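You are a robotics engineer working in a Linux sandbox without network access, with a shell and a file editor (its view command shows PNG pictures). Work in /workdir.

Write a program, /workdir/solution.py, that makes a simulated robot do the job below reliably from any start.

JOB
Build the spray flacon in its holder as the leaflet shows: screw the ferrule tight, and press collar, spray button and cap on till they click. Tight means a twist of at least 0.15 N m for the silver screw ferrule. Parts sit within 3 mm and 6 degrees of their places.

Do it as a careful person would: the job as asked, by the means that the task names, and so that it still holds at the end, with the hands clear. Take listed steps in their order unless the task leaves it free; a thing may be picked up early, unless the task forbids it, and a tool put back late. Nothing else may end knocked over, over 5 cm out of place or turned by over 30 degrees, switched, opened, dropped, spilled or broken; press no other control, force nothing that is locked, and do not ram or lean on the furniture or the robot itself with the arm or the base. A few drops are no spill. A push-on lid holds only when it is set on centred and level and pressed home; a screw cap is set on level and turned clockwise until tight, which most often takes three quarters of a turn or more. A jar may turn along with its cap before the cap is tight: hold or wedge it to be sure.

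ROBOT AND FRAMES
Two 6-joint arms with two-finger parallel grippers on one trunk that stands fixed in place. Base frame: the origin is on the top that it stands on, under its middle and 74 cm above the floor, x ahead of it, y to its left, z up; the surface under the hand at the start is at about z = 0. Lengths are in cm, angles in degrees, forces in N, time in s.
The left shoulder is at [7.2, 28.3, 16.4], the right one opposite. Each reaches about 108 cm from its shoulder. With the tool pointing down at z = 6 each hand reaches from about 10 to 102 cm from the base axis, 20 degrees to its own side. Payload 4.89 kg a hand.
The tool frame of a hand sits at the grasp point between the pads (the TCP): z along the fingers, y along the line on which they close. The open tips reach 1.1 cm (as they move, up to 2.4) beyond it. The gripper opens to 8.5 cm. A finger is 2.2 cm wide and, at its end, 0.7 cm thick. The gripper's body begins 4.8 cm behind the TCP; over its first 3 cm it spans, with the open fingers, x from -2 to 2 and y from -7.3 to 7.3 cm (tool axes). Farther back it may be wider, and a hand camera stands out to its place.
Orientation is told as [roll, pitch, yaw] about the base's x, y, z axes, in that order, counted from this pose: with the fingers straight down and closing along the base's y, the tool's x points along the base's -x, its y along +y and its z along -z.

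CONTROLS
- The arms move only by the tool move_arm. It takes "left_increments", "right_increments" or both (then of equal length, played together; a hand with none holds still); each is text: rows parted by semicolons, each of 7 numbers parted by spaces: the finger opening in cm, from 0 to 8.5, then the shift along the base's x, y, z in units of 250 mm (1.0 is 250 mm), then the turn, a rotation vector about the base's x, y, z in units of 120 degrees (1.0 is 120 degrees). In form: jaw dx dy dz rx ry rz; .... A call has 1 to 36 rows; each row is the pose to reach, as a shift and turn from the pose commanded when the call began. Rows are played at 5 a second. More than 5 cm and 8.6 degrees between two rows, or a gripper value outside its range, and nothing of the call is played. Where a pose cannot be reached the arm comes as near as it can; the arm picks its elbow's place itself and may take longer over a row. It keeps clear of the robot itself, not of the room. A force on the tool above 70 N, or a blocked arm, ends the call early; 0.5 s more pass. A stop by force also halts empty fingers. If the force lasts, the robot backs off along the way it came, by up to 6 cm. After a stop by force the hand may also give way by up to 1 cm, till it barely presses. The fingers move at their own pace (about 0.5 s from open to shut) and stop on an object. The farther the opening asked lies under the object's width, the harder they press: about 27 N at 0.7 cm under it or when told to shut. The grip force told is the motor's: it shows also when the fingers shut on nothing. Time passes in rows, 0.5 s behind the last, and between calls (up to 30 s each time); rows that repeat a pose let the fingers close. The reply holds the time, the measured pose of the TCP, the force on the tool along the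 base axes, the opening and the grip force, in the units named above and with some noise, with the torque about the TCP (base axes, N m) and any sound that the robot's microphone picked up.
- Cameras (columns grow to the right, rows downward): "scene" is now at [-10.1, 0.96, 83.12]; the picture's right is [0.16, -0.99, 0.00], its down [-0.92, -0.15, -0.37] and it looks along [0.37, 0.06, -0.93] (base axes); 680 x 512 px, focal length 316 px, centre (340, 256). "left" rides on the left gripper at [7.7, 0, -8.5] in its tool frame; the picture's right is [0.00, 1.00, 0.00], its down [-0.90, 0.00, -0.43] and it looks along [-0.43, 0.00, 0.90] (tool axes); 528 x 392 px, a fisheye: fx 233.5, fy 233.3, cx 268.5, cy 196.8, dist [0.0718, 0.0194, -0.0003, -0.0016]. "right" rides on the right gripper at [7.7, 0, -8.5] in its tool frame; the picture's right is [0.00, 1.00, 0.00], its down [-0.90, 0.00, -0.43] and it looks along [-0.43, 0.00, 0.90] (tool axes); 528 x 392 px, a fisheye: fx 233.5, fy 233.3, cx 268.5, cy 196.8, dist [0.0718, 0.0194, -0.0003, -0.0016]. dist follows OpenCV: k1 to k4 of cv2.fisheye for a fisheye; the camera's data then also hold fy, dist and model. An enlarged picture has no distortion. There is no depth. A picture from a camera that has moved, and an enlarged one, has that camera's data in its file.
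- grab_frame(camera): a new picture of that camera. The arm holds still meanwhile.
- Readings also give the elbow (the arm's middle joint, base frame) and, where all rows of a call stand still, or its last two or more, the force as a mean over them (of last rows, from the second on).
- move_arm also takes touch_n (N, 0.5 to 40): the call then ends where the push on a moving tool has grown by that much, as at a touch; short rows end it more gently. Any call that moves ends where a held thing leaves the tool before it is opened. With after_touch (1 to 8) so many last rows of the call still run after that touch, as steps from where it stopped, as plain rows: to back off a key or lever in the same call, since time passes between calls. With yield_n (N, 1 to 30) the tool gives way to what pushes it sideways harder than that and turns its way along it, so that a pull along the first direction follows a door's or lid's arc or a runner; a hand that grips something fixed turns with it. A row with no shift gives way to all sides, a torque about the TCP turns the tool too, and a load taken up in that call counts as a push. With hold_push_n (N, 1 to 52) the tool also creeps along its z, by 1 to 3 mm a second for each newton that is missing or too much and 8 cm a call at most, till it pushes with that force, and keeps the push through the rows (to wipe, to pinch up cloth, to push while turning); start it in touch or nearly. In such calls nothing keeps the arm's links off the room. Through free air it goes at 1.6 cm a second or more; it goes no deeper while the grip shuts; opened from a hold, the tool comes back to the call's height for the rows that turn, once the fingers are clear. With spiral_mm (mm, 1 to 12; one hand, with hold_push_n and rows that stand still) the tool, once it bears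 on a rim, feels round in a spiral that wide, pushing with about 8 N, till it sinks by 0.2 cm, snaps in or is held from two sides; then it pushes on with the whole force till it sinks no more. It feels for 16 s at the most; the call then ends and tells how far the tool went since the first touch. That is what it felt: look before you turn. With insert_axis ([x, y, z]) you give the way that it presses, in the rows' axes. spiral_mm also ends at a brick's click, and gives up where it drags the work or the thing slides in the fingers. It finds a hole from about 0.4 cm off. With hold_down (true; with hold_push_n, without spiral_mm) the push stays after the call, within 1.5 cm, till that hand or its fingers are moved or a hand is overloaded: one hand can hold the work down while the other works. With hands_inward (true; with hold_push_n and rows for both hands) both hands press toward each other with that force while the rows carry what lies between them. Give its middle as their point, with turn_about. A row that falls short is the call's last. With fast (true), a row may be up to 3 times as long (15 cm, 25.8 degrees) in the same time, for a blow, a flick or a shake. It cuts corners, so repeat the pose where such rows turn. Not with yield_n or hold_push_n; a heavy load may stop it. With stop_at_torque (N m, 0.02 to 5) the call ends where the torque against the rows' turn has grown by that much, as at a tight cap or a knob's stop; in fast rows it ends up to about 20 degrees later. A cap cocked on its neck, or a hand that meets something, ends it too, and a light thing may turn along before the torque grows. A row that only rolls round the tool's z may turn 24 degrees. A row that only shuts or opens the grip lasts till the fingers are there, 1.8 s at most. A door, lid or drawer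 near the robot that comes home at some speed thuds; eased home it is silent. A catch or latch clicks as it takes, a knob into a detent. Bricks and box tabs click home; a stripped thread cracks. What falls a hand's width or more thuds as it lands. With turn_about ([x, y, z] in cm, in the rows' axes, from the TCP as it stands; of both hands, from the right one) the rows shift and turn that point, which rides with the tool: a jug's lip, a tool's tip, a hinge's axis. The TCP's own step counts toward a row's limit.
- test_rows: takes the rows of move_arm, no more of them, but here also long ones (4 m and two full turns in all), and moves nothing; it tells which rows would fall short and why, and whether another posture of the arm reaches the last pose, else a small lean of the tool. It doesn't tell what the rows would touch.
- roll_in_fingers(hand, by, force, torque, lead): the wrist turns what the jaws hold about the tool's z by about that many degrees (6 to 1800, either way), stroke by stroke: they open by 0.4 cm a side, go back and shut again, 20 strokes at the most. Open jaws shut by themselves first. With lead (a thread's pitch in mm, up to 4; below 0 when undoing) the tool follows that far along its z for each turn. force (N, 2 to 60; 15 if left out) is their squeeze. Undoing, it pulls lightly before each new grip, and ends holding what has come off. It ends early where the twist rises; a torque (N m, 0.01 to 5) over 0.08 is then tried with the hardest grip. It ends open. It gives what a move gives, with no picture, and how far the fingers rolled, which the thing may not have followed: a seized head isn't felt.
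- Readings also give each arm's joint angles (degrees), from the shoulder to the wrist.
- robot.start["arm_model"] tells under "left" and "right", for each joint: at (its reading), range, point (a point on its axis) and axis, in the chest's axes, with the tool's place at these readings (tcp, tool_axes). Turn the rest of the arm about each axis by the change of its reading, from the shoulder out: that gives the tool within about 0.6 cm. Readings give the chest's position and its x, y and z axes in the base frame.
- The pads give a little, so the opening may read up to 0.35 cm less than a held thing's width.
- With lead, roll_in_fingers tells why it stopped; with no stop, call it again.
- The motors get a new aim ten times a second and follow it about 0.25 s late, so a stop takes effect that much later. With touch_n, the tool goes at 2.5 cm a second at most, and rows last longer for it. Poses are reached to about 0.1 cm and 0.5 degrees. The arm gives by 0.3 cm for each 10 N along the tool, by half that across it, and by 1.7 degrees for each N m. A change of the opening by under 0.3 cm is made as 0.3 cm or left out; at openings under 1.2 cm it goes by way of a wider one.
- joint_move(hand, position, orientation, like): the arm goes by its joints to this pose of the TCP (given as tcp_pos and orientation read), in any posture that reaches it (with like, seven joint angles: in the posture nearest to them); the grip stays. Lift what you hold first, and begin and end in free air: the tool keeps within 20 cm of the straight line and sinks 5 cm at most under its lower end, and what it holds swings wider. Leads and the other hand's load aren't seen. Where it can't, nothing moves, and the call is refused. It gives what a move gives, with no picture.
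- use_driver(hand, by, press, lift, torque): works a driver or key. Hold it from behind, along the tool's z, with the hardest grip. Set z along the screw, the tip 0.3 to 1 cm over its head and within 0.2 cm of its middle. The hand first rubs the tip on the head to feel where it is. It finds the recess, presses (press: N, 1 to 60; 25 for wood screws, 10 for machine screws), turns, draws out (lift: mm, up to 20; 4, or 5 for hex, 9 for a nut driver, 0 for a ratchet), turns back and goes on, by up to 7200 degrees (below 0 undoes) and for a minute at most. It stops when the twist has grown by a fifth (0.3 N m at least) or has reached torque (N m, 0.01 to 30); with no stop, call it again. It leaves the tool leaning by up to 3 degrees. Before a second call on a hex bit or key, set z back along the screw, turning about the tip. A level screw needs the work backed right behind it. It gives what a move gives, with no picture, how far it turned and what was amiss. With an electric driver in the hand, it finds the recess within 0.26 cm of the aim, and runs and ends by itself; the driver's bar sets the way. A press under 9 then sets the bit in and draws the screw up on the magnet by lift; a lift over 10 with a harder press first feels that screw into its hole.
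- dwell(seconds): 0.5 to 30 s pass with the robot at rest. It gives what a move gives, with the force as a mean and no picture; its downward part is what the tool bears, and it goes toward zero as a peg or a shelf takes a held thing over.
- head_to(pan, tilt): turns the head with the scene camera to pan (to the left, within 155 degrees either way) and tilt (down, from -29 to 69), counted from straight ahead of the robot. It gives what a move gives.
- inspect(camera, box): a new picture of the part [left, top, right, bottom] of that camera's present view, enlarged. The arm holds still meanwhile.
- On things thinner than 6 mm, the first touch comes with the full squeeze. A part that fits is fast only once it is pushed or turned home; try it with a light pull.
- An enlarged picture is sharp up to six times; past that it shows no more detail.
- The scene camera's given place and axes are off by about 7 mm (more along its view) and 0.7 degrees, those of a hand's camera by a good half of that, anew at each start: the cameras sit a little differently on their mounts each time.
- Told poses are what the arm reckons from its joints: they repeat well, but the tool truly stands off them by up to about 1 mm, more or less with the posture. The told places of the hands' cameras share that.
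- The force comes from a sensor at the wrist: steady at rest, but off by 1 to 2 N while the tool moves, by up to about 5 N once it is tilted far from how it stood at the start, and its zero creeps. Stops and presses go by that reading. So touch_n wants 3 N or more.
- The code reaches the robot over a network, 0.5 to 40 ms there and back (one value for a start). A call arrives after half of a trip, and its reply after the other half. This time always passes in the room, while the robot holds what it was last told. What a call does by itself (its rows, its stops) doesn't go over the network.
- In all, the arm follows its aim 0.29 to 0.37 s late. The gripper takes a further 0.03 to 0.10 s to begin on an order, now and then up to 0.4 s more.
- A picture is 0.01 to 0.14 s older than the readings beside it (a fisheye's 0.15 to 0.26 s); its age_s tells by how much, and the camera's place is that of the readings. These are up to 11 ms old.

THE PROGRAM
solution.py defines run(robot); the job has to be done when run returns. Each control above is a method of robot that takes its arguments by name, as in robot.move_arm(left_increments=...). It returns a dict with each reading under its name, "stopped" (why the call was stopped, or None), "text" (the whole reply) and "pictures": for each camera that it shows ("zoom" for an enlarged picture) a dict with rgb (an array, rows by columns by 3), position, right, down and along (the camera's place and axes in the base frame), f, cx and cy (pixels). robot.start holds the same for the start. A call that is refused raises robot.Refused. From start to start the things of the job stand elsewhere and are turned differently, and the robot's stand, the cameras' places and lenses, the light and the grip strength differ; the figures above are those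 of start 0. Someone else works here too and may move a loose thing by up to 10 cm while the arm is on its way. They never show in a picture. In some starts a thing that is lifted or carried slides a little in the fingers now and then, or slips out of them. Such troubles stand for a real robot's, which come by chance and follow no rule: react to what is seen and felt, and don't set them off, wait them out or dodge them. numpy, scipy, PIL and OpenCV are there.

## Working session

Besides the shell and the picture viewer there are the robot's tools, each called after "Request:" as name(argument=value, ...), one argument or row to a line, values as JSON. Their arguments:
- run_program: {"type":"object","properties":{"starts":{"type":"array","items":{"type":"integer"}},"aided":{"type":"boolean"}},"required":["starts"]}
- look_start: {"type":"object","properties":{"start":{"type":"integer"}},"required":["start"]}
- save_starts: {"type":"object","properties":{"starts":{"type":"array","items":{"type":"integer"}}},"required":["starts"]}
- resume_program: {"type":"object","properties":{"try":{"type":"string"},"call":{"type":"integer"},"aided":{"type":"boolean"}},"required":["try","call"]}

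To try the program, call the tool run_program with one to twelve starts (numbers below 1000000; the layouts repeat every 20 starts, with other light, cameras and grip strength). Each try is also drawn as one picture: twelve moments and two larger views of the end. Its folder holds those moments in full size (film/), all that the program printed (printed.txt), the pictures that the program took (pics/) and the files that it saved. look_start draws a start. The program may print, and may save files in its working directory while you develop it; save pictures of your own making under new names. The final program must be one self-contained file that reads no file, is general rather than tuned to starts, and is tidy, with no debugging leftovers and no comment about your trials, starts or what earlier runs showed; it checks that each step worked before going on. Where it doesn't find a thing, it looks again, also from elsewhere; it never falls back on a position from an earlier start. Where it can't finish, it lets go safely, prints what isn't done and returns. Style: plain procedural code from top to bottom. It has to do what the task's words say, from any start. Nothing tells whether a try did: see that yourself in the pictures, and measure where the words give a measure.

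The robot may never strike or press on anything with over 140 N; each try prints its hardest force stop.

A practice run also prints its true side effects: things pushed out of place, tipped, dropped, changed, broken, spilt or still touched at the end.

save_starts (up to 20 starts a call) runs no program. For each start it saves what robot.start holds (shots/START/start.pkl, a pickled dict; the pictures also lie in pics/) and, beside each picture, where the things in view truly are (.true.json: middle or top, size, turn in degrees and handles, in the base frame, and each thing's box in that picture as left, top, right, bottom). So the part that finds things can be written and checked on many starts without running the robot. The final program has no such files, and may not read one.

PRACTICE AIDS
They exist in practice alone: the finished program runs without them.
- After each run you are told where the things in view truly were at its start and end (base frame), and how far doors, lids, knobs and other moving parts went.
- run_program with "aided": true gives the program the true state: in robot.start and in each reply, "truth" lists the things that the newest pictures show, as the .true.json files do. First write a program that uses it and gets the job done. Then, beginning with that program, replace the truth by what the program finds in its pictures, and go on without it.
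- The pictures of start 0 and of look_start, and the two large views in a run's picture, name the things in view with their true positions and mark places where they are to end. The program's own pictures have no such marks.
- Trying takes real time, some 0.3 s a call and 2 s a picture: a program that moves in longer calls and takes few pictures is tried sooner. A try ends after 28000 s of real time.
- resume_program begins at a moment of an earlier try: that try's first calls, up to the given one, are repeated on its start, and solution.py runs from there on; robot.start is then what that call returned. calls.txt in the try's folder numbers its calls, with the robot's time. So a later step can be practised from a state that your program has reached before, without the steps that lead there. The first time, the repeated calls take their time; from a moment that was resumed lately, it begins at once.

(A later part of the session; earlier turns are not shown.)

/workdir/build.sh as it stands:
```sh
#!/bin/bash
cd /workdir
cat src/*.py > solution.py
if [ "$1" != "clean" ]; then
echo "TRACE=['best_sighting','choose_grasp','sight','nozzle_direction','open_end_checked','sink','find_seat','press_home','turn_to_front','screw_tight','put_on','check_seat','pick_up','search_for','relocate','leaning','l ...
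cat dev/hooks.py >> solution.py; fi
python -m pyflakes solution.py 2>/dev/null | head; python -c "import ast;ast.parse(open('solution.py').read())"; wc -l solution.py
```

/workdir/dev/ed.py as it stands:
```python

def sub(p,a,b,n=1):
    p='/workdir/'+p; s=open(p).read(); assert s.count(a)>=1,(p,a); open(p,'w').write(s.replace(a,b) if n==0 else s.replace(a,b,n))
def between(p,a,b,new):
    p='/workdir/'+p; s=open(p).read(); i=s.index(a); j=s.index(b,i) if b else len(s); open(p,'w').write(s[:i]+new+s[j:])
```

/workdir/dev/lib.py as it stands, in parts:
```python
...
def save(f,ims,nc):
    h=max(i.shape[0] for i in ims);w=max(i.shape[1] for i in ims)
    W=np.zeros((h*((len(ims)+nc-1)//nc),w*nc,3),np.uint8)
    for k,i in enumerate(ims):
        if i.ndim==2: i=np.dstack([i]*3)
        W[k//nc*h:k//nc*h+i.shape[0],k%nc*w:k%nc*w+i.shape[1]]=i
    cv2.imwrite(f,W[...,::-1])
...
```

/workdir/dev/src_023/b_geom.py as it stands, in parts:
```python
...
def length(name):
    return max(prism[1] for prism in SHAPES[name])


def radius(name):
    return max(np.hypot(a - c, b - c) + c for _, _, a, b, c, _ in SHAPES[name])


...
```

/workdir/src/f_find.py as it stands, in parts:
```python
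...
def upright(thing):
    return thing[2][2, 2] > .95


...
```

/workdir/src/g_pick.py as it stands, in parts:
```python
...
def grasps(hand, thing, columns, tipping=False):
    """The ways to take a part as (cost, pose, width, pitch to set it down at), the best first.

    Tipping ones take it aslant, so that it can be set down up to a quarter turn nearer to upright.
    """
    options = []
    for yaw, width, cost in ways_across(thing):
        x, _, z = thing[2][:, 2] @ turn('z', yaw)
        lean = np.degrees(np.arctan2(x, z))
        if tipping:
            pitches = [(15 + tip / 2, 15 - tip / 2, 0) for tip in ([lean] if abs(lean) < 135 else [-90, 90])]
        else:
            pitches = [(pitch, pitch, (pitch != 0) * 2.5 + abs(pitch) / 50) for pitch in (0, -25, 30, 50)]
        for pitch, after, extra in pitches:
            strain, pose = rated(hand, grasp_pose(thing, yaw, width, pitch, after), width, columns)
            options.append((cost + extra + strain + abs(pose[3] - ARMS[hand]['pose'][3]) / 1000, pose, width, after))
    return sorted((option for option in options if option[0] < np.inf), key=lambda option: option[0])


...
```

```bash
cd /workdir && cat src/e_motion.py src/f_find.py
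```

```text
# ---------------------------------------------------------------- moving
# A pose is (x, y, z, yaw, pitch) of the working hand; pitch 0 points the fingers straight down.

def arm():
    return ARMS[STATE['hand']]


def other_hand():
    return 'left' if STATE['hand'] == 'right' else 'right'


def reading(name):
    return np.array(STATE['reply'][STATE['hand'] + '_' + name], float)


def frame(pose):
    return np.array(pose[:3], float), turn('ZY', pose[3:]) @ DOWN


def measured():
    return reading('tcp_pos'), turn('xyz', reading('orientation')) @ DOWN


def raised(pose, by):
    return np.add(pose, [0, 0, by, 0, 0])


def at_height(pose, z):
    return raised(pose, z - pose[2])


def adopt_measured_pose():
    joints = reading('joint angles')
    roughly = SIDE[STATE['hand']] * (joints[0] - joints[6])
    _, pitch, yaw = reading('orientation')
    pitch = next((p for p in (0, arm()['pose'][4]) if abs(pitch - p) < 3), pitch)
    arm().update(pose=np.r_[reading('tcp_pos'), roughly + wrap(yaw - roughly), pitch], aim=measured(), checks=0)


def trim_aim():
    """Draws the reckoned aim towards where the hand has come to rest in free air."""
    arm()['checks'] += 1
    gain = max(.3, 1 / arm()['checks'])
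    (position, rotation), (goal, turned) = measured(), arm()['aim']
    twist = Rotation.from_matrix(rotation @ turned.T).as_rotvec(degrees=True)
    arm()['aim'] = goal + gain * (position - goal), spin(gain * twist) @ turned


def waypoints(path, step, swing):
    poses = [arm()['pose']]
    for goal in path:
        change = goal - poses[-1]
        count = int(np.ceil(max(np.linalg.norm(change[:3]) / step, np.linalg.norm(change[3:]) / swing) - 1e-6))
        poses += [poses[-1] + change * (k + 1) / count for k in range(count)]
    return poses[1:]


def increments(poses):
    position, rotation = arm()['aim']
    rows = []
    for goal, turned in map(frame, poses):
        twist = Rotation.from_matrix(turned @ rotation.T).as_rotvec(degrees=True)
        rows.append(' '.join('%.5f' % v for v in (arm()['jaw'], *(goal - position) / 25, *twist / 120)))
    return {STATE['hand'] + '_increments': '; '.join(rows)}


def reachable(path):
    poses = waypoints(path, 12, 30) or [arm()['pose']]
    try:
        return 'fall short' not in STATE['robot'].test_rows(**increments(poses[-36:]))['text']
    except STATE['robot'].Refused:
        return False


def move(path=(), jaw=None, hold=0, step=4.5, swing=8., **options):
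    """Moves the working hand through the poses; True if it got to the last one unhindered."""
    if jaw is not None:
        arm()['jaw'] = float(np.clip(jaw, 0, 8.5))
    poses = waypoints(path, step, swing)
    poses += (poses[-1:] or [arm()['pose']]) * hold
    for first in range(0, len(poses), 36):
        chunk, before = poses[first:first + 36], arm()['pose']
        reply = STATE['reply'] = STATE['robot'].move_arm(**increments(chunk), **options)
        STATE['clicked'] |= 'heard: snap' in reply['text'] or 'heard: click' in reply['text']
        arm()['pose'], arm()['aim'] = chunk[-1], frame(chunk[-1])
        (position, rotation), (goal, turned) = measured(), arm()['aim']
        astray = np.linalg.norm(position - goal) > .25 or abs(rotation - turned).max() > .03
        if reply['stopped'] or astray or 'hold_push_n' in options:
            adopt_measured_pose()
            if 'touch_n' in options and np.allclose(np.delete(chunk[-1] - before, 2), 0):
                arm()['pose'] = at_height(before, position[2])
                arm()['aim'] = frame(arm()['pose'])
            return False
    return True


def glide(path, **options):
    """A move through free air that ends at rest."""
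    if not move(path, hold=2, **options):
        return False
    trim_aim()
    return True


def look(point, half):
    """An enlarged picture round a point, so many pixels of the camera's own picture to each side."""
    position, rotation = measured()
    axes, lens = arm()['camera']
    x, y, z = ((point - position) @ rotation - CAMERA) @ axes
    aside = np.hypot(x, y) + 1e-6
    pixel = [lens['cx'], lens['cy']] + lens['f'] * np.arctan2(aside, z) * np.array([x, y]) / aside
    corner = np.clip(pixel - half, 0, np.array(lens['rgb'].shape[1::-1]) - 2 * half)
    box = [int(v) for v in (*corner, *corner + 2 * half)]
    picture = STATE['robot'].inspect(camera=STATE['hand'], box=box)['pictures']['zoom']
    arm()['offsets'].append(picture['position'] - position - rotation @ CAMERA)
    picture = dict(picture, position=picture['position'] - np.median(arm()['offsets'], axis=0))
    palm = 'palm', position - 5 * rotation[:, 2], rotation
    return dict(make_view(picture, arm()['mount']), robot=[palm, *fingers(), *STATE['own body']])


def tip_reach(width):
    """How far the fingertips stand out beyond the tool's point at an opening."""
    return np.sqrt(5.715 ** 2 - (width / 2 - .6) ** 2) - 3.315


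def fingers():
    """The two fingers as things, for what they hide."""
    position, rotation = measured()
    width = float(reading('grip_width'))
    return [('finger', position + rotation @ [0, side * (width / 2 + .35), tip_reach(width) - 2], rotation)
            for side in (-1, 1)]


# ---------------------------------------------------------------- keeping clear

def heading(hand, point):
    """The direction in which the arm stretches when its wrist is over a point."""
    x, y = np.subtract(point[:2], ARMS[hand]['base'])
    return np.degrees(np.arctan2(y, x) - SIDE[hand] * np.arcsin(min(1, SHOULDER / np.hypot(x, y))))


def within_wrist(hand, point, yaw):
    """The yaw, give or take whole turns, that the wrist can reach over a point, or None."""
    offset = wrap(yaw - heading(hand, point))
    return heading(hand, point) + offset if abs(offset) < 166 else None


def hand_balls(hand, pose, jaw):
    """Balls (x, y, z, radius) that cover fingers, gripper, camera, wrist and the forearm's end."""
    tip, y = tip_reach(jaw), jaw / 2
    half = [(x, y + out, tip - back, r) for x in (-.65, .65)
            for out, back, r in ((.4, .45, .45), (.55, 1.5, .6), (.7, 2.6, .7), (1.2, 3.8, .9), (2.2, 5, 1.1))]
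    half += [(0, 5.6, -6.5, 1.3), (0, 5.2, -8.5, 1.3), (0, 2.8, -6.6, 1.9)]
    balls = np.array(half + [(x, -y, z, r) for x, y, z, r in half]
                     + [(0, 0, z, 4) for z in (-10.5, -14, -18)] + [(7.7, 0, -9.5, 2.3), (5, 0, -12, 2)])
    position, rotation = frame(pose)
    balls[:, :3] = balls[:, :3] @ rotation.T + position
    wrist = position - 24.2 * rotation[:, 2]
    forward, leftward, _ = turn('z', heading(hand, wrist)).T
    link = np.cross(rotation[:, 2], leftward)
    knuckle = wrist - 10 * link / np.linalg.norm(link)
    forearm = knuckle - SHOULDER * SIDE[hand] * leftward
    links = [wrist, knuckle, (knuckle + forearm) / 2, forearm, forearm - [0, 0, 3.5], forearm - 8 * forward + [0, 0, 2]]
    return np.vstack([balls, np.c_[links, np.full(len(links), 5.)]])


def obstacles(*leave_out):
    """Columns (x, y, height) of the known things, and of the clutter with sloping and upright sides."""
    return [np.vstack([surface(thing) for thing in STATE['own body'] + all_but(*leave_out)]), *STATE['clutter']]


def gap(balls, columns):
    """The least distance between the balls and the columns."""
    near = columns[np.all((columns[:, :2] > balls[:, :2].min(0) - 8) & (columns[:, :2] < balls[:, :2].max(0) + 8), 1)]
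    if not len(near):
        return 8
    apart = balls[:, None, :3] - near
    apart[..., 2] = np.maximum(apart[..., 2], 0)
    return (np.linalg.norm(apart, axis=2) - balls[:, 3:]).min()


def crowding(balls, columns):
    """Zero with room all round, and growing as the balls come near or into things."""
    over_table = min(z - r for _, _, z, r in balls if r > 1.5)
    gaps = [over_table] + [gap(balls, c) for c in columns]
    return np.maximum(0, np.subtract((.5, 1.2, 1.8, 1.2), gaps)) @ (3, 3, 3, .4)


def map_clutter(known):
    """Marks whatever the survey shows besides bare table and the known things, as high as its pictures allow."""
    grid = table_grid(1.)
    heights = np.full(grid.shape[:2], 27.)
    pictured = np.zeros(grid.shape[:2], bool)
    for view in STATE['overviews']:
        tints(view)
        free = cv2.medianBlur((view['table'] | silhouette(view, known, .5)).astype(np.uint8), 5)
        pictured |= in_picture(view, project(view, grid))
        for z in range(0, 27, 2):
            heights = np.where(lookup(view, free, project(view, grid + [0, 0, z])), np.minimum(heights, z), heights)
    heights *= pictured
    # The leaflet leans away from the robot, but its ends are upright.
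    sloping = np.minimum(heights, 2.8 * distance_transform_edt(heights > 0, sampling=(1, 8)))
    STATE['clutter'] = [np.c_[grid[heights > 0][:, :2], h[heights > 0]] for h in (sloping, heights)]


def free_places(room):
    """Places on the table with nothing within so many centimetres."""
    columns = obstacles()
    return [np.array([x, y]) for x in range(16, 49, 4) for y in range(-34, 35, 4)
            if min(gap(np.array([[x, y, 0, room]]), c) for c in columns) > 0]


def carried(pose, held):
    """A part, given in the hand's axes, where it is when the hand is at a pose."""
    name, middle, rotation = held
    position, turned = frame(pose)
    return name, position + turned @ middle, turned @ rotation


def route(goal, start=None):
    """The lowest path up, across and down to a pose that clears everything."""
    start, held = arm()['pose'] if start is None else start, STATE['held']
    columns = obstacles()
    for height in np.arange(max(start[2], goal[2]), 33, 3):
        clear = True
        for share in np.linspace(0, 1, int(np.linalg.norm((goal - start) * [1, 1, 0, .15, .3]) / 3) + 2):
            pose = at_height(start + (goal - start) * share, height)
            balls = hand_balls(STATE['hand'], pose, arm()['jaw'])
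            if held:
                load = surface(carried(pose, held))
                balls = np.vstack([balls, np.c_[load, np.zeros(len(load))][::4]])
            clear = clear and gap(balls, columns[0]) > 1.4 and gap(balls, columns[1]) > 1.4
        if clear:
            break
    else:
        height = max(start[2], goal[2], 33)
    return [at_height(start, height), at_height(goal, height), goal]


def travel(goal, jaw=None):
    """Goes to a pose through free air and comes to rest there."""
    goal = np.array(goal, float)
    if jaw is not None:
        arm()['jaw'] = min(jaw, 8.5)
    if glide(route(goal)):
        return True
    return not STATE['reply']['stopped'] and np.linalg.norm(arm()['pose'] - goal) < 3 and glide([goal])


def parking_path():
    """The arc on which the working arm swings outwards and back, out of the other's way."""
    side = SIDE[STATE['hand']]
    return [np.r_[arm()['base'] + (turn('z', -side * angle) @ [reach, SHOULDER * side, 0])[:2], 40, -side * angle, 0]
            for angle, reach in PARKING]


def park():
    move([at_height(arm()['pose'], 40)])
    if not move(parking_path()):
        raise RuntimeError('the %s arm cannot get out of the way' % STATE['hand'])


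def switch_to(hand):
    if hand != STATE['hand']:
        park()
        THINGS['holder'] = ARMS[hand].get('holder', THINGS['holder'])
        STATE['hand'] = hand
        move(parking_path()[::-1])


# ---------------------------------------------------------------- looking round

def all_but(*names):
    return [thing for name, thing in THINGS.items() if name not in names]


def yaw_of(thing):
    """The direction of a standing thing's long side, or that in which a lying thing's foot points."""
    rotation = thing[2]
    x, y, _ = rotation[:, 0] if abs(rotation[2, 2]) > .7 else -rotation[:, 2]
    return np.degrees(np.arctan2(y, x))


def upright(thing):
    return thing[2][2, 2] > .95


def overviews(places, height):
    """Pictures from above those of the places that the working hand can get to, one after the other."""
    for x, y in places:
        pose = np.array([x, y, height, 0, 0.])
        if reachable(route(pose)) and travel(pose, jaw=8.5):
            yield look(np.array([x - 2, y, 0]), 125)


def risen_clear(pose, jaw, name):
    """A pose for looking at a part, raised till the hand has room there."""
    columns = obstacles(name)
    while crowding(hand_balls(STATE['hand'], pose, jaw), columns) > 1.2 and pose[2] < 30:
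        pose = raised(pose, 2)
    return pose


def viewpoints(name, turns):
    """Stops where the hand is and then with the hand turned by each of the angles."""
    start = arm()['pose']
    yield
    for turned in turns:
        yaw = within_wrist(STATE['hand'], start, start[3] + turned)
        if yaw is None:
            continue
        pose = risen_clear(np.r_[start[:3], yaw, 0], arm()['jaw'], name)
        if reachable(route(pose)) and travel(pose):
            yield


def in_clutter(thing):
    """Whether a place is one where the survey showed something else, while it showed this thing elsewhere."""
    return thing[0] in STATE['surveyed'] and gap(np.array([[*thing[1][:2], 0, 0]]), STATE['clutter'][1]) < .75


def best_sighting(views, name):
    """Where the pictures agree best that a thing is, or None; places where it was missed count less."""
    ways, least = (rests(name), .36) if STATE['upset'] else (rests(name)[:1], .42)
    found = [item for view in views for rest in ways for item in detect(view, rest, all_but(name) + view['robot'])]
    found = [(score - .1 * sum(np.linalg.norm(thing[1] - place) < 1.5 for place in STATE['missed']), thing)
             for score, thing in found]
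    found = [(score, thing) for score, thing in found if score > least and not in_clutter(thing)]

    def support(item):
        return item[0] + .15 * sum(s for s, t in found if np.linalg.norm(t[1] - item[1][1]) < 1.5)

    return max(found, key=support)[1] if found else None


def calibrate():
    """Measures the holder and the working hand's camera together, from four sides."""
    holder = THINGS['holder']
    x, y = holder[1][:2]
    views = []
    for dx, dy, yaw in ((-2, -5, 0), (-2, 5, 0), (0, 0, 90), (0, 0, -90)):
        point = np.array([x + dx, y + dy, max(15, stack_top() + 6)])
        if not travel([*point, heading(STATE['hand'], point) + wrap(yaw - heading(STATE['hand'], point)), 0], 8.5):
            continue
        views.append(look(holder[1], 85))
    if len(views) < 3:
        raise RuntimeError('the holder cannot be reached')
    fits = [fit_mount(views, holder, np.array([0, 0, depth, 0, 0, 0]), all_but('holder'))
            for depth in (-1.4, -.7, 0, .7)]
    _, mount, holder = max(fits, key=lambda fit: fit[0])
    score, mount, holder = fit_mount(views, holder, mount, all_but('holder'))
    if score < .5:
        raise RuntimeError('the holder is not seen clearly')
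    arm()['mount'] = mount
    arm()['holder'] = THINGS['holder'] = holder


def survey():
    """Finds the holder, the pump's stand and the loose parts, and maps everything else."""
    views = STATE['overviews'] = list(overviews(SURVEY, 36))
    for name in ('holder', 'sleeve', 'cap', 'plate', 'collar', 'insert', 'stand', 'flacon', 'ferrule', 'button'):
        thing = best_sighting(views, name)
        if thing is not None:
            THINGS[name] = thing
        elif name in ('holder', 'stand'):
            search_for(name)
        if name == 'stand':
            THINGS['pump'] = pump_in_stand()
        if name == 'holder':
            map_clutter(all_but())
            calibrate()
            for view in views:
                remount(view, arm()['mount'])
    STATE['surveyed'] = dict(THINGS)
    map_clutter(all_but())
    switch_to(other_hand())
    calibrate()


def pump_in_stand():
    return 'pump', np.r_[THINGS['stand'][1][:2], PUMP_FOOT + length('pump') / 2], np.eye(3)


def perch(name, point):
    """The part on its seat or in its stand, if a point is above that; else None."""
    places = [shifted(seated(name), [0, 0, CATCHES.get(name, 0), 0, 0, 0])] + [pump_in_stand()] * (name == 'pump')
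    return next((thing for thing in places if np.linalg.norm(thing[1][:2] - point[:2]) < 1.5), None)


def search_for(name):
    """Looks for a thing whose place is not known: first under the hand, then everywhere with both hands."""
    THINGS.pop(name, None)
    here = arm()['pose'][:2]
    places = [here] + sorted(SURVEY + WIDER_SURVEY, key=lambda place: np.linalg.norm(place - here))
    for hand in (STATE['hand'], other_hand()):
        switch_to(hand)
        for count, view in enumerate(overviews(places, 28)):
            STATE['upset'] |= count > 3
            thing = best_sighting([view], name)
            if thing is not None:
                THINGS[name] = thing
                if name not in STATE['surveyed']:
                    map_clutter([thing, *STATE['surveyed'].values()])
                return
    raise RuntimeError('the %s is not to be found' % name)


def sight(view, name):
    """A part's exact place in a close picture, where it is expected or elsewhere, as (quality, thing)."""
    thing = THINGS[name]
    if name == 'pump' and np.linalg.norm(thing[1][:2] - THINGS['stand'][1][:2]) < 1.5:
        THINGS['stand'] = locate(view, THINGS['stand'], 1., all_but('stand', name))[1]
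    others = all_but(name) + view['robot']
    if perch(name, thing[1]):
        lifts = np.arange(0, 2.1, .4) if STATE['upset'] else [0]
        reach = .5 if name == 'pump' else .25
        fits = [locate(view, shifted(perch(name, thing[1]), [0, 0, lift, 0, 0, 0]), reach, others) for lift in lifts]
        score, thing = max(fits, key=lambda fit: fit[0] - .03 * fit[1][1][2])
        return score * (score > .35 + .08 * STATE['upset'] * len(STATE['failed'])), thing
    covered = hidden(view, others)

    def settled(thing):
        thing = likeliest_rest(view, thing, others) if STATE['upset'] else locate(view, thing, .8, others)[1]
        return quality(view, thing, covered), thing

    score, thing = settled(thing)
    elsewhere = best_sighting([view], name) if score < .42 else None
    return max((score, thing), settled(elsewhere), key=lambda fit: fit[0]) if elsewhere else (score, thing)


def flower_direction(view, cap):
    """The direction of the petal of the cap's flower that is nearest to the one assumed."""
    angles = np.radians(np.arange(0, 360, 3))
    rings = np.array([np.c_[r * np.cos(angles), r * np.sin(angles), 0 * angles] for r in (.7, .8, .9)])
    points = rings + cap[1] + [0, 0, length('cap') / 2]
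    wave = (lookup(view, view['root'][..., 1], project(view, points)) * np.exp(6j * angles)).mean()
    if abs(wave) < .15:
        return None
    return yaw_of(cap) + wrap(np.degrees(np.angle(wave)) / 6 - yaw_of(cap), 60)


def nozzle_direction(view, button):
    """The direction of the light nozzle on the button's side, or None if it faces away."""
    _, middle, _ = button
    towards = view['eye'] - middle
    angles = np.degrees(np.arctan2(towards[1], towards[0])) + np.arange(-75, 76)
    light = view['root'].min(2)

    def band(z, spread):
        around = np.radians(angles[:, None] + np.linspace(-spread, spread, 5))
        points = np.dstack([.7 * np.cos(around), .7 * np.sin(around), np.full(around.shape, z - .66)]) + middle
        return lookup(view, light, project(view, points)).mean(1)

    contrast = (band(.82, 7) + band(.95, 14) + band(1.06, 7)) / 3 - np.maximum(band(.4, 10), band(.55, 10))
    if contrast.max() < 1.:
        return None
    peak = (contrast > contrast.max() / 2) & (abs(angles - angles[contrast.argmax()]) < 30)
    angle = np.average(angles[peak], weights=contrast[peak])
    return angle if abs(angle - angles.mean()) < 52 else None


MARKS = {'button': nozzle_direction, 'cap': flower_direction}
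```

```bash
cd /workdir && cat dropbuild.sh dev/drop2.py dev/hooks.py dev/tr.sh dev/after.sh dev/t30.py dev/t39.py
```

```text
#!/bin/bash
cd /workdir; ./build.sh; echo "NDROP=${1:-3}; SEED=${2:-0}" >> solution.py; cat dev/drop2.py >> solution.py

# ================= DROP TEST (dev) =================
_travel0 = travel
DROPS = {}
def travel(goal, jaw=None):
    if STATE['held'] and sys._getframe(1).f_code.co_name == 'put_on':
        if not DROPS:
            rng = np.random.default_rng(int(abs(STATE['robot'].start['left_tcp_pos'][0]) * 100) + int(STATE['robot'].start['pictures']['left']['rgb'].sum()) % 1000 + SEED)
            DROPS.update({n: rng.uniform(.15, 1) for n in rng.choice(ORDER, NDROP, replace=False)}, plan=0)
        name = STATE['held'][0]
        if name in DROPS:
            poses = waypoints(route(np.array(goal, float)), 4.5, 8)
            move(poses[:int(np.ceil(DROPS.pop(name) * len(poses)))])
            _say('DROP', _fmt(in_hand())); STATE['drops'] = STATE.get('drops', []) + [name]
            move(jaw=STATE['width'] + 1.5, hold=4); move(jaw=0, hold=2)
            return False
    return _travel0(goal, jaw)


# ================= DEV HOOKS =================
import pickle, time, sys, traceback
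np.set_printoptions(suppress=True, linewidth=250, precision=2)
LOG = []
def _t(): return '%6.1f' % STATE['reply'].get('t', 0)
def _say(*a): print(_t(), *a)
def _fmt(x):
    if isinstance(x, tuple) and len(x) == 3 and isinstance(x[0], str) and isinstance(x[2], np.ndarray) and x[2].ndim == 2:
        return '%s@%s y%.1f t%.1f' % (x[0], np.round(x[1], 2), yaw_of(x), np.degrees(np.arccos(np.clip(x[2][2, 2], -1, 1))))
    if isinstance(x, list) and len(x) > 3: return '[..]'
    if isinstance(x, (tuple, list)): return '(' + ', '.join(map(_fmt, x)) + ')'
    if isinstance(x, (float, np.floating)): return '%.2f' % x
    if isinstance(x, dict): return 'view'
    return str(x)
def _trace(name, args=False):
    f = globals()[name]
    def g(*a, **k):
        r = f(*a, **k)
        _say(name, _fmt(a) if args else '', '->', _fmt(r))
        return r
    globals()[name] = g
_move = move
def move(path=(), **k):
    n0 = STATE.get('calls', 0)
    r = _move(path, **k); R = STATE['reply']; h = STATE['hand']
    extra = [l[:200] for l in R['text'].split('\n') if not l.startswith(('t:', 'left_', 'right_', 'chest', 'head ', 'left joints', 'right joints', 'truth', 'stops so far'))]
    extra = [l.replace('the force on the tool changed by as much as was asked', 'TOUCH').replace("the commanded pose now lies on the row's line, as far along as the tool got", '') for l in extra]
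    _say('   mv', h[0], np.array(path[-1]) if len(path) else '', {a: b for a, b in k.items() if a not in ('hold', 'step', 'swing')}, '' if r else 'STOP', R[h + '_tcp_pos'], R[h + '_orientation'], 'F', R[h + '_wrist_force'], 'T', R[h + '_torque'][2], 'w', R[h + '_grip_width'], R[h + '_grip_force'], extra or '')
    return r
_look = look
def look(point, half):
    v = _look(point, half)
    LOG.append(dict(who=sys._getframe(2 if sys._getframe(1).f_code.co_name == 'close_look' else 1).f_code.co_name, told=v['told'], f=v['f'], centre=v['centre'], mount=arm()['mount'], hand=STATE['hand'], tool=measured(), width=float(reading('grip_width')),
                    things=dict(THINGS), held=STATE['held'], built=list(STATE['built']), lean=STATE['lean'], t=STATE['reply']['t'], truth=STATE.get('truth')))
    near = sorted(STATE.get('truth') or [], key=lambda t: np.linalg.norm(np.subtract(t['centre'], point)[:2]))[:1] if LOG[-1]['who'] == 'approach' else []
    _say('look #%d' % (len(LOG) - 1), LOG[-1]['who'], *[(t['name'], t['centre'], t['tilt']) for t in near])
    return v
_refine = refine
def refine(view, thing, *a, **k):
    r = _refine(view, thing, *a, **k); who = sys._getframe(1).f_code.co_name
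    who = sys._getframe(2).f_code.co_name if who == 'locate' else who
    if who not in ('detect', 'fit_mount', 'likeliest_rest', 'settled', 'sight', '<listcomp>', 'measure_in_hand', 'between_fingers_'): _say('   refine', who, '%.2f' % r[0], _fmt(r[1]), 'd', r[1][1] - thing[1])
    return r
_reachable = reachable
def reachable(path):
    r = _reachable(path)
    if not r: _say('   unreachable', STATE['hand'], path[-1])
    return r
for _n in TRACE: _trace(_n, True)
_mih = measure_in_hand
def measure_in_hand():
    a = in_hand(); r = _mih(); b = in_hand(); _say('   in hand', _fmt(b), 'd', b[1] - a[1], 'dyaw %.1f' % wrap(yaw_of(b) - yaw_of(a)), 'above %.2f' % above_seat(), [(t['centre'], t['tilt'], t['yaw']) for t in STATE.get('truth') or [] if a[0] in t['name']]); return r
_calibrate = calibrate
def calibrate():
    _calibrate(); _say('calibrated', STATE['hand'], np.round(arm()['mount'], 3), _fmt(arm()['holder']))
_run = run
def run(robot):
    inspect = robot.inspect
    class Spy:
        start = robot.start; Refused = robot.Refused
        def __getattr__(self, n):
            f = getattr(robot, n)
            def g(**k):
                r = f(**k)
                if n == 'inspect': STATE['truth'] = r.get('truth')
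                return r
            return g
    t0 = time.time(); c0 = time.process_time()
    out = sys.stdout; sys.stdout = open('trace.txt', 'w')
    try: _run(Spy())
    except Exception: traceback.print_exc(file=sys.stdout); print('Stopped: CRASH', traceback.format_exc()[-300:].replace('\n', ' '))
    finally:
        sys.stdout.close(); sys.stdout = out
        pickle.dump(dict(log=LOG, clutter=STATE['clutter']), open('log.pkl', 'wb'))
        print(''.join(l for l in open('trace.txt') if l.startswith(('Stopped', 'Not m', 'The fl'))).strip(), STATE.get('drops', ''), [l.split()[1] for l in open('trace.txt') if 'has slipped' in l], 'real %d cpu %d' % (time.time() - t0, time.process_time() - c0))
#!/bin/bash
# tr.sh run from to
f=$(ls -d /workdir/runs/$1*|head -1)/trace.txt
awk -v a=${2:-0} -v b=${3:-99999} '($1+0>=a && $1+0<=b)' $f | sed "s/stopped in row \([0-9]*\) ([a-z]* hand): /r\1 /; s/  */ /g; s/'touch_n'/t/; s/'hold_push_n'/push/; s/'stop_at_torque'/tq/; s/ {} / /; s/\[ /[/g; s/\. / /g; s/\.\]/]/g; s/ \]/]/g" | cut -c1-${4:-210}
#!/bin/bash
# after.sh run part [n] [skip-regex]
awk "/DROP $2/{f=1} f" /workdir/runs/$1*/trace.txt | sed "s/stopped in row \([0-9]*\) ([a-z]* hand): /r\1 /; s/  */ /g; s/ {} / /; s/\[ /[/g; s/\. / /g; s/ F \[.*\] T [-0-9.]*//; s/'touch_n'/t/" | grep -v "best_sighting.*None\|leaning.*False\|refine\|likeliest${4:+\|$4}" | cut -c1-${5:-170} | head -${3:-60}
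import pickle,glob,sys
for d in sorted(glob.glob('/workdir/runs/'+sys.argv[1]+'*')):
    L=pickle.load(open(d+'/log.pkl','rb'))['log']; last={}
    for i,l in enumerate(L):
        for x in l['truth'] or []:
            if 'leaflet' in x['name']:
                t=(x['centre'],x['yaw'])
                if last.get(x['name'],t)!=t: print(d[-11:],i,l['who'],l['t'],last[x['name']],'->',t,l['tool'][0].round(1))
                last[x['name']]=t
exec(open('/workdir/dev/lib.py').read())
for d in sorted(glob.glob('/workdir/runs/02[456]*')):
    run=d.split('/')[-1]; L=getrun(run); out=[]
    idx=[i for i,l in enumerate(L) if l['built'][-1:]==['collar']]
    if not idx or L[idx[-1]]['who']!='check_seat': continue
    first=max(i for i in idx if L[i]['who']=='find_mark')
    for l in L[first:idx[-1]+1]:
        v=getview(l); tr=[t for t in l['truth'] if 'button' in t['name']]
        t=inhand(l) if l['held'] else l['things'].get('button')
        if l['who']=='check_seat': t=('button',np.r_[t[1][:2],12.88],t[2])
        f=locate(v,t,.2,getfingers(l))[1]
        a=nozzle_direction(v,f); to=v['eye']-f[1]
        out.append('%s true %s bel %.0f est %s view %.0f'%(l['who'][:4],tr and round(wrap(tr[0]['yaw']-90)),yaw_of(t),a and round(wrap(a)),wrap(np.degrees(np.arctan2(to[1],to[0]))-yaw_of(t))))
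    print(run[1:3]+run[-3:],' | '.join(out))
```

```bash
cd /workdir && cp -r src dev/src_026 && python - <<'E'
exec(open('dev/ed.py').read())
sub('src/g_pick.py', """            pitches = [(15 + tip / 2, 15 - tip / 2, 0) for tip in ([lean] if abs(lean) < 135 else [-90, 90])]
""", """            tips = np.array([lean] if abs(lean) < 135 else [-90, 90]) * (.72 if length(thing[0]) < 2 < 4 * radius(thing[0]) < 4 else 1)
            pitches = [(15 + tip / 2, 15 - tip / 2, 0) for tip in tips]
""".replace("(.72 if length(thing[0]) < 2 < 4 * radius(thing[0]) < 4 else 1)", "share"))
sub('src/g_pick.py', """    Tipping ones take it aslant, so that it can be set down up to a quarter turn nearer to upright.
    \"\"\"
    options = []
""", """    Tipping ones take it aslant, so that it can be set down up to a quarter turn nearer to upright.
    The smallest parts, which aslant fingers hardly reach, are tipped less and topple the rest of the way.
    \"\"\"
    options = []
    share = .72 if thing[0] in ('insert', 'button') else 1
""")
E
sed -n 44,70p src/g_pick.py; ./build.sh
```

```text
    stretch = abs(np.linalg.norm(wrist[:2] - ARMS[hand]['base']) - 52)
    awkward = max(0, stretch - 18) / 20 + 2 * (stretch > 30)
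    awkward += 2 * sum(np.linalg.norm((pose - failed) * [1, 1, 1, .08, .2]) < 2 for failed in STATE['failed'])
    balls = hand_balls(hand, pose, width + 1.4)
    return crowding(balls, columns) + awkward if gap(balls, columns[1]) > -2.5 else np.inf, pose


def grasps(hand, thing, columns, tipping=False):
    """The ways to take a part as (cost, pose, width, pitch to set it down at), the best first.

    Tipping ones take it aslant, so that it can be set down up to a quarter turn nearer to upright.
    The smallest parts, which aslant fingers hardly reach, are tipped less and topple the rest of the way.
    """
    options = []
    share = .72 if thing[0] in ('insert', 'button') else 1
    for yaw, width, cost in ways_across(thing):
        x, _, z = thing[2][:, 2] @ turn('z', yaw)
        lean = np.degrees(np.arctan2(x, z))
        if tipping:
            tips = np.array([lean] if abs(lean) < 135 else [-90, 90]) * share
            pitches = [(15 + tip / 2, 15 - tip / 2, 0) for tip in tips]
        else:
            pitches = [(pitch, pitch, (pitch != 0) * 2.5 + abs(pitch) / 50) for pitch in (0, -25, 30, 50)]
        for pitch, after, extra in pitches:
            strain, pose = rated(hand, grasp_pose(thing, yaw, width, pitch, after), width, columns)
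            options.append((cost + extra + strain + abs(pose[3] - ARMS[hand]['pose'][3]) / 1000, pose, width, after))
    return sorted((option for option in options if option[0] < np.inf), key=lambda option: option[0])
1623 solution.py
```

Request:
run_program(
  starts=[119,104,117,102,103,109],
  aided=true,
)

```text
start 119: the program ran to its end; ended at 465 s after 268 calls; force stops 0; side effects: none; picture: runs/027_start119/film.png
truly, at the start (base frame, cm): leather sleeve middle [21.7, 30.3, 1.8], turned 11.0 degrees; square flacon middle [26.6, 15.1, 4.5], turned -19.0 degrees; gold shoulder plate middle [17.2, -2.1, 0.6], turned -123.0 degrees; blue neck insert middle [16.8, 8.0, 0.8], turned -40.0 degrees; dip tube pump middle [37.0, 20.5, 5.8], turned -90.0 degrees; silver screw ferrule middle [14.0, 16.5, 1.3], turned -161.0 degrees; gold collar middle [26.3, -6.8, 1.6], turned 77.0 degrees; black spray button middle [33.2, 18.4, 0.7], turned -136.0 degrees; walnut cap middle [11.2, -19.3, 1.9], turned -171.0 degrees; flacon leaflet middle [54.4, 7.2, 13.3], turned -90.0 degrees; red hose coupling middle [32.9, 48.5, 0.8], turned -90.0 degrees
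truly, at the end (base frame, cm): leather sleeve middle [28.0, 6.5, 2.6], turned 89.0 degrees; square flacon middle [28.0, 6.4, 5.7], turned -91.0 degrees; gold shoulder plate middle [28.0, 6.4, 8.1], turned -91.0 degrees; blue neck insert middle [28.0, 6.4, 10.0], turned -44.0 degrees; dip tube pump middle [28.1, 6.4, 7.7], turned -98.0 degrees; silver screw ferrule middle [28.0, 6.4, 10.4], turned -93.0 degrees; gold collar middle [28.0, 6.4, 10.3], turned 93.0 degrees; black spray button middle [28.1, 6.4, 12.9], turned -88.0 degrees; walnut cap middle [28.0, 6.4, 11.8], turned -150.0 degrees; flacon leaflet middle [54.4, 7.2, 13.3], turned -90.0 degrees
The flacon is built.  [] real 765 cpu 58

start 104: the program ran to its end; ended at 394 s after 220 calls; force stops 0; side effects: none; picture: runs/027_start104/film.png
truly, at the start (base frame, cm): leather sleeve middle [20.0, 8.9, 1.8], turned -102.0 degrees; square flacon middle [22.9, -12.3, 4.5], turned 140.0 degrees; gold shoulder plate middle [39.5, -9.0, 0.6], turned -41.0 degrees; blue neck insert middle [28.8, -24.1, 0.8], turned -94.0 degrees; dip tube pump middle [37.0, 10.5, 5.8], turned -90.0 degrees; silver screw ferrule middle [12.0, -25.2, 1.3], turned -57.0 degrees; gold collar middle [14.7, -1.5, 1.6], turned -168.0 degrees; black spray button middle [31.6, 7.7, 0.7], turned 41.0 degrees; walnut cap middle [35.9, -22.7, 1.9], turned -80.0 degrees; flacon leaflet middle [54.8, -13.6, 13.3], turned -92.0 degrees; red hose coupling middle [32.9, 38.5, 0.8], turned -90.0 degrees; red hose coupling middle [32.9, 48.5, 0.8], turned -90.0 degrees
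truly, at the end (base frame, cm): leather sleeve middle [28.0, -3.5, 2.6], turned -91.0 degrees; square flacon middle [28.0, -3.5, 5.7], turned 90.0 degrees; gold shoulder plate middle [28.1, -3.5, 8.1], turned -90.0 degrees; blue neck insert middle [28.1, -3.5, 10.0], turned -96.0 degrees; dip tube pump middle [28.0, -3.5, 7.7], turned -91.0 degrees; gold collar middle [28.0, -3.5, 10.3], turned -167.0 degrees; black spray button middle [28.0, -3.5, 12.9], turned -89.0 degrees; walnut cap middle [28.0, -3.5, 11.8], turned -88.0 degrees; flacon leaflet middle [54.8, -13.6, 13.3], turned -92.0 degrees
The flacon is built.  [] real 596 cpu 46

start 117: the program ran to its end; ended at 461 s after 281 calls; force stops 0; side effects: none; picture: runs/027_start117/film.png
truly, at the start (base frame, cm): leather sleeve middle [23.7, -21.1, 1.8], turned 56.0 degrees; square flacon middle [19.8, 28.3, 4.5], turned -156.0 degrees; gold shoulder plate middle [9.0, -5.4, 0.6], turned 147.0 degrees; blue neck insert middle [16.4, 8.4, 0.8], turned 128.0 degrees; dip tube pump middle [37.0, 10.5, 5.8], turned -90.0 degrees; silver screw ferrule middle [37.7, 1.1, 1.3], turned -73.0 degrees; gold collar middle [32.5, -23.5, 1.6], turned 126.0 degrees; black spray button middle [42.6, -18.6, 0.7], turned 150.0 degrees; walnut cap middle [38.6, -11.0, 1.9], turned -108.0 degrees; flacon leaflet middle [55.6, -4.6, 13.3], turned -90.0 degrees
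truly, at the end (base frame, cm): leather sleeve middle [28.0, -3.5, 2.6], turned 89.0 degrees; square flacon middle [28.0, -3.5, 5.7], turned -91.0 degrees; gold shoulder plate middle [28.0, -3.6, 8.1], turned 89.0 degrees; blue neck insert middle [28.0, -3.5, 10.0], turned 127.0 degrees; dip tube pump middle [28.0, -3.5, 7.7], turned -92.0 degrees; silver screw ferrule middle [28.0, -3.5, 10.4], turned 20.0 degrees; gold collar middle [28.0, -3.5, 10.3], turned 140.0 degrees; black spray button middle [28.0, -3.5, 12.9], turned -91.0 degrees; walnut cap middle [28.0, -3.5, 11.8], turned -151.0 degrees; flacon leaflet middle [55.6, -4.6, 13.3], turned -90.0 degrees
The flacon is built.  [] real 725 cpu 61

start 102: the program ran to its end; ended at 518 s after 266 calls; force stops 0; side effects: none; picture: runs/027_start102/film.png
truly, at the start (base frame, cm): leather sleeve middle [22.4, 23.4, 1.8], turned 126.0 degrees; square flacon middle [28.1, 10.6, 4.5], turned 49.0 degrees; gold shoulder plate middle [19.3, 7.3, 0.6], turned 154.0 degrees; blue neck insert middle [27.4, -19.0, 0.8], turned -167.0 degrees; dip tube pump middle [37.0, 10.5, 5.8], turned -90.0 degrees; silver screw ferrule middle [32.4, -19.0, 1.3], turned 159.0 degrees; gold collar middle [8.6, -1.1, 1.6], turned 166.0 degrees; black spray button middle [18.1, -29.3, 0.7], turned -22.0 degrees; walnut cap middle [28.8, -40.6, 1.9], turned 44.0 degrees; flacon leaflet middle [49.9, -14.2, 13.3], turned -85.0 degrees; red hose coupling middle [32.9, 38.5, 0.8], turned -90.0 degrees
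truly, at the end (base frame, cm): leather sleeve middle [28.0, -3.5, 2.6], turned 89.0 degrees; square flacon middle [28.0, -3.5, 5.7], turned 89.0 degrees; gold shoulder plate middle [28.0, -3.5, 8.1], turned 88.0 degrees; blue neck insert middle [28.0, -3.5, 10.0], turned 177.0 degrees; dip tube pump middle [28.0, -3.5, 7.7], turned -93.0 degrees; silver screw ferrule middle [28.0, -3.5, 10.4], turned 102.0 degrees; gold collar middle [28.0, -3.5, 10.3], turned -179.0 degrees; black spray button middle [28.0, -3.5, 12.9], turned -91.0 degrees; walnut cap middle [28.0, -3.5, 11.8], turned -90.0 degrees; flacon leaflet middle [49.9, -14.2, 13.3], turned -85.0 degrees
The flacon is built.  [] real 801 cpu 69

start 103: the program ran to its end; ended at 419 s after 241 calls; force stops 0; side effects: none; picture: runs/027_start103/film.png
truly, at the start (base frame, cm): leather sleeve middle [46.9, 22.2, 1.8], turned -5.0 degrees; square flacon middle [24.5, 23.1, 4.5], turned 104.0 degrees; gold shoulder plate middle [4.2, 9.9, 0.6], turned -57.0 degrees; blue neck insert middle [37.5, 12.8, 0.8], turned -28.0 degrees; dip tube pump middle [37.0, 20.5, 5.8], turned -90.0 degrees; silver screw ferrule middle [14.7, -6.1, 1.3], turned 178.0 degrees; gold collar middle [15.4, -13.1, 1.6], turned 135.0 degrees; black spray button middle [30.8, -24.4, 0.7], turned 131.0 degrees; walnut cap middle [16.5, 6.8, 1.9], turned -53.0 degrees; flacon leaflet middle [54.1, -6.6, 13.3], turned -88.0 degrees; red hose coupling middle [32.9, 48.5, 0.8], turned -90.0 degrees; red hose coupling middle [32.9, 58.5, 0.8], turned -90.0 degrees; blue hose coupling middle [32.9, 66.5, 0.8], turned -90.0 degrees
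truly, at the end (base frame, cm): leather sleeve middle [28.0, 6.5, 2.6], turned -90.0 degrees; square flacon middle [28.1, 6.5, 5.7], turned 90.0 degrees; gold shoulder plate middle [28.1, 6.4, 8.1], turned -90.0 degrees; blue neck insert middle [28.1, 6.5, 10.0], turned -32.0 degrees; dip tube pump middle [28.1, 6.5, 7.7], turned -94.0 degrees; gold collar middle [28.1, 6.5, 10.3], turned 135.0 degrees; walnut cap middle [28.1, 6.5, 11.8], turned -31.0 degrees; flacon leaflet middle [54.1, -6.6, 13.3], turned -88.0 degrees
The flacon is built.  [] real 679 cpu 53

start 109: the program ran to its end; ended at 438 s after 227 calls; force stops 0; side effects: none; picture: runs/027_start109/film.png
truly, at the start (base frame, cm): leather sleeve middle [33.1, -7.9, 1.8], turned 91.0 degrees; square flacon middle [42.9, 20.7, 4.5], turned -48.0 degrees; gold shoulder plate middle [10.6, -0.9, 0.6], turned 142.0 degrees; blue neck insert middle [20.8, 3.8, 0.8], turned -80.0 degrees; dip tube pump middle [32.0, 5.5, 5.8], turned -90.0 degrees; silver screw ferrule middle [6.1, -9.0, 1.3], turned -61.0 degrees; gold collar middle [4.4, -21.1, 1.6], turned 46.0 degrees; black spray button middle [33.2, -17.9, 0.7], turned -165.0 degrees; walnut cap middle [17.9, -23.0, 1.9], turned -72.0 degrees; flacon leaflet middle [48.7, -7.9, 13.3], turned -92.0 degrees
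truly, at the end (base frame, cm): leather sleeve middle [23.0, -8.5, 2.6], turned 90.0 degrees; square flacon middle [23.1, -8.6, 5.7], turned -90.0 degrees; gold shoulder plate middle [23.1, -8.6, 8.1], turned -90.0 degrees; blue neck insert middle [23.1, -8.5, 10.0], turned -79.0 degrees; dip tube pump middle [23.1, -8.5, 7.7], turned -78.0 degrees; gold collar middle [23.1, -8.6, 10.3], turned 61.0 degrees; black spray button middle [23.1, -8.5, 12.9], turned -87.0 degrees; walnut cap middle [23.1, -8.6, 11.8], turned -88.0 degrees; flacon leaflet middle [48.7, -7.9, 13.3], turned -92.0 degrees
The flacon is built.  [] real 678 cpu 47
```

```bash
cd /workdir && grep -l "leant\|blocked" runs/027*/trace.txt; for r in runs/027*; do echo $r; grep "turn_to_front\|check_seat.*False\|pick_up.*False\|put_on.*False\|slipped\|search_for" $r/trace.txt | cut -c1-150; done; sed -i 's/02\[456\]/027/' dev/t39.py; python dev/t39.py
```

```text
runs/027_start102
 396.1 turn_to_front (button) -> True
 432.0 pick_up (cap) -> False
 462.9 pick_up (cap) -> False
 488.3 search_for (cap) -> None
 512.0 turn_to_front (cap) -> True
runs/027_start103
 308.1 pick_up (button) -> False
 340.7 turn_to_front (button) -> True
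 388.7 pick_up (cap) -> False
 413.0 turn_to_front (cap) -> True
runs/027_start104
 333.1 turn_to_front (button) -> True
 367.1 pick_up (cap) -> False
 387.5 turn_to_front (cap) -> True
runs/027_start109
 366.5 turn_to_front (button) -> True
 411.5 pick_up (cap) -> False
 431.4 turn_to_front (cap) -> True
runs/027_start117
 357.5 turn_to_front (button) -> False
 360.3 put_on (button) -> False
 379.9 turn_to_front (button) -> True
 414.3 pick_up (cap) -> False
 437.1 pick_up (cap) -> False
 457.2 turn_to_front (cap) -> True
runs/027_start119
 286.7 pick_up (collar) -> False
 360.3 turn_to_front (button) -> False
 363.2 put_on (button) -> False
 391.4 turn_to_front (button) -> True
 438.7 pick_up (cap) -> False
 459.4 turn_to_front (cap) -> True
27102 find true -112 bel 0 est -112 view -92 | betw true -112 bel -112 est -112 view 5 | meas true 177 bel -179 est 177 view 6 | meas true 179 bel -179 est 179 view 7 | chec true 179 bel -180 est 179 view 8
27103 find true 41 bel 0 est 41 view 33 | betw true 41 bel 41 est 40 view 6 | meas true 161 bel 179 est 161 view 6 | meas true 178 bel 179 est 179 view 23 | chec true 178 bel 179 est 176 view 23
27104 find true -49 bel 0 est -49 view -75 | betw true -49 bel -49 est -50 view 18 | meas true -179 bel -178 est -176 view 18 | meas true -179 bel -178 est -177 view 18 | chec true -179 bel -178 est 180 view 17
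27109 find true 105 bel 0 est 103 view 133 | betw true 105 bel 103 est 105 view 14 | meas true -176 bel -178 est -174 view 15 | meas true -177 bel -178 est -175 view 14 | chec true -177 bel -177 est -177 view 13
27117 find true 177 bel 89 est 177 view 62 | betw true 177 bel 177 est 176 view 4 | meas true 179 bel 179 est 179 view 4 | meas true 179 bel 179 est 179 view 5 | chec true 179 bel 179 est 178 view 5
27119 find true 179 bel 90 est 178 view 123 | betw true 179 bel 178 est 179 view 6 | meas true -178 bel -180 est -179 view 6 | meas true -178 bel -179 est -179 view 6 | chec true -178 bel -179 est -179 view 6
```

View /workdir/runs/027_start109/film.png

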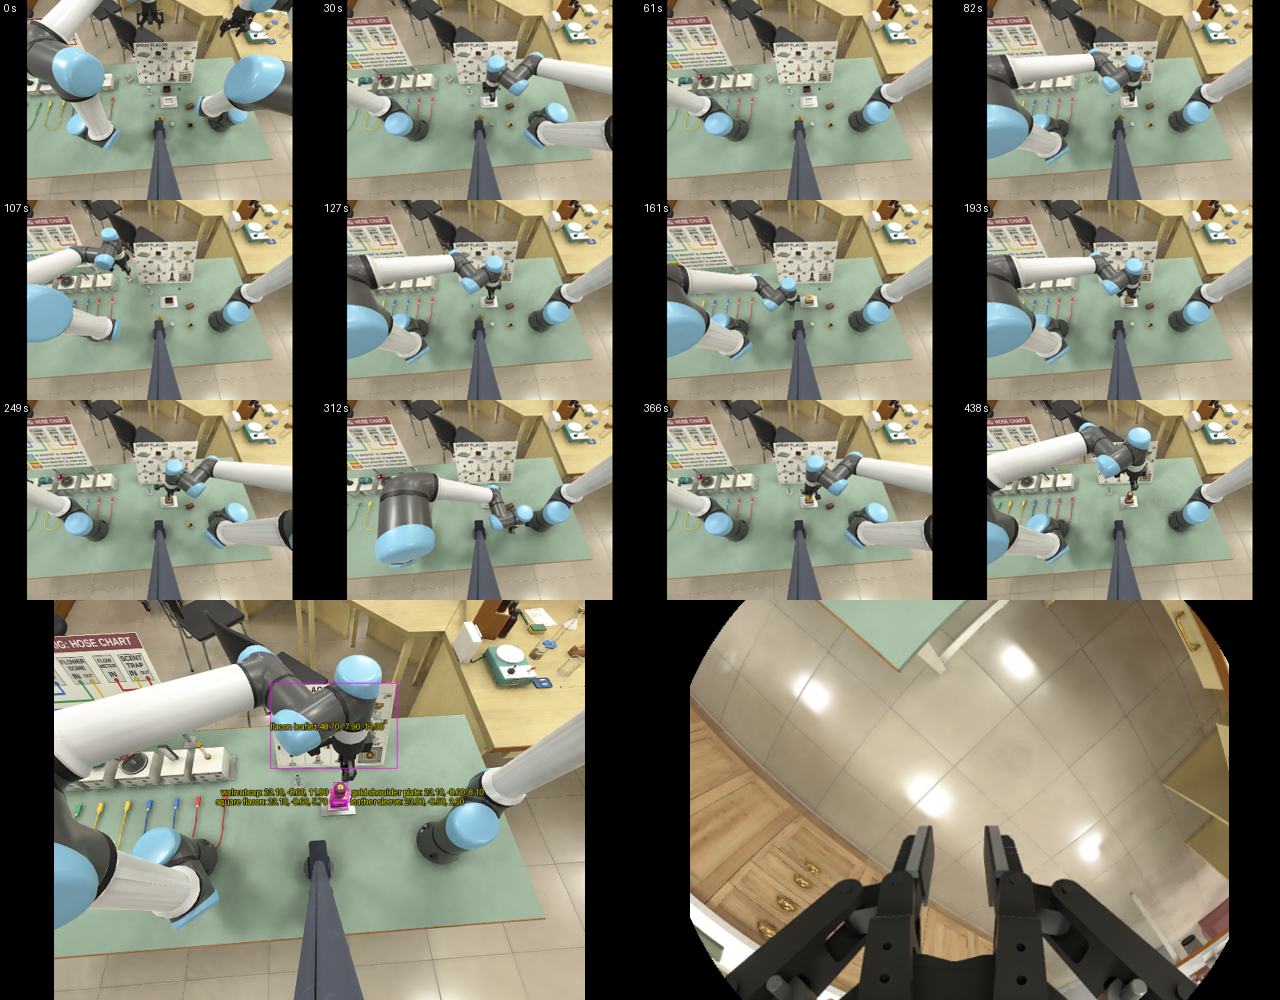

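```bash
cd /workdir && ls pics | head -50; ls runs | head -20; ls runs/001*/pics | head -30
```

```text
a.png
aleft.png
aright.png
b.png
lay.png
m.png
m0.png
m1.png
show.png
t10.png
t11.png
t11a.png
t14.png
t15.png
t19.png
t24.png
t27.png
t28.png
t32.png
t35.png
t37.png
t38.png
t40.png
t8.png
t8a.png
002_start0
003_start0
004_start0
005_start0
006_start0
007_start0
008_start0
009_start0
010_start0
011_start0
012_start0
013_start21
013_start22
013_start23
013_start25
013_start28
013_start29
013_start31
013_start33
013_start35ls: cannot access 'runs/001*/pics': No such file or directory
```

```bash
cd /workdir && ls runs/002_start0/pics runs/003_start0/pics | head -50; python - <<'E'
from PIL import Image
import glob
fs=sorted(glob.glob('/workdir/runs/002_start0/pics/*.png'))[:20]
W=320
m=Image.new('RGB',(W*5,240*4))
for i,f in enumerate(fs):
    im=Image.open(f).convert('RGB'); im.thumbnail((W,240)); m.paste(im,((i%5)*W,(i//5)*240))
m.save('/workdir/pics/m2.png')
E
```

```text
runs/002_start0/pics:
000_left.json
000_left.png
000_right.json
000_right.png
000_scene.json
000_scene.png
001_zoom.json
001_zoom.png
002_zoom.json
002_zoom.png
003_zoom.json
003_zoom.png
004_zoom.json
004_zoom.png
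005_zoom.json
005_zoom.png
006_zoom.json
006_zoom.png
007_zoom.json
007_zoom.png
008_zoom.json
008_zoom.png
009_zoom.json
009_zoom.png

runs/003_start0/pics:
000_left.json
000_left.png
000_right.json
000_right.png
000_scene.json
000_scene.png
005_right.json
005_right.png
006_zoom.json
006_zoom.png
```

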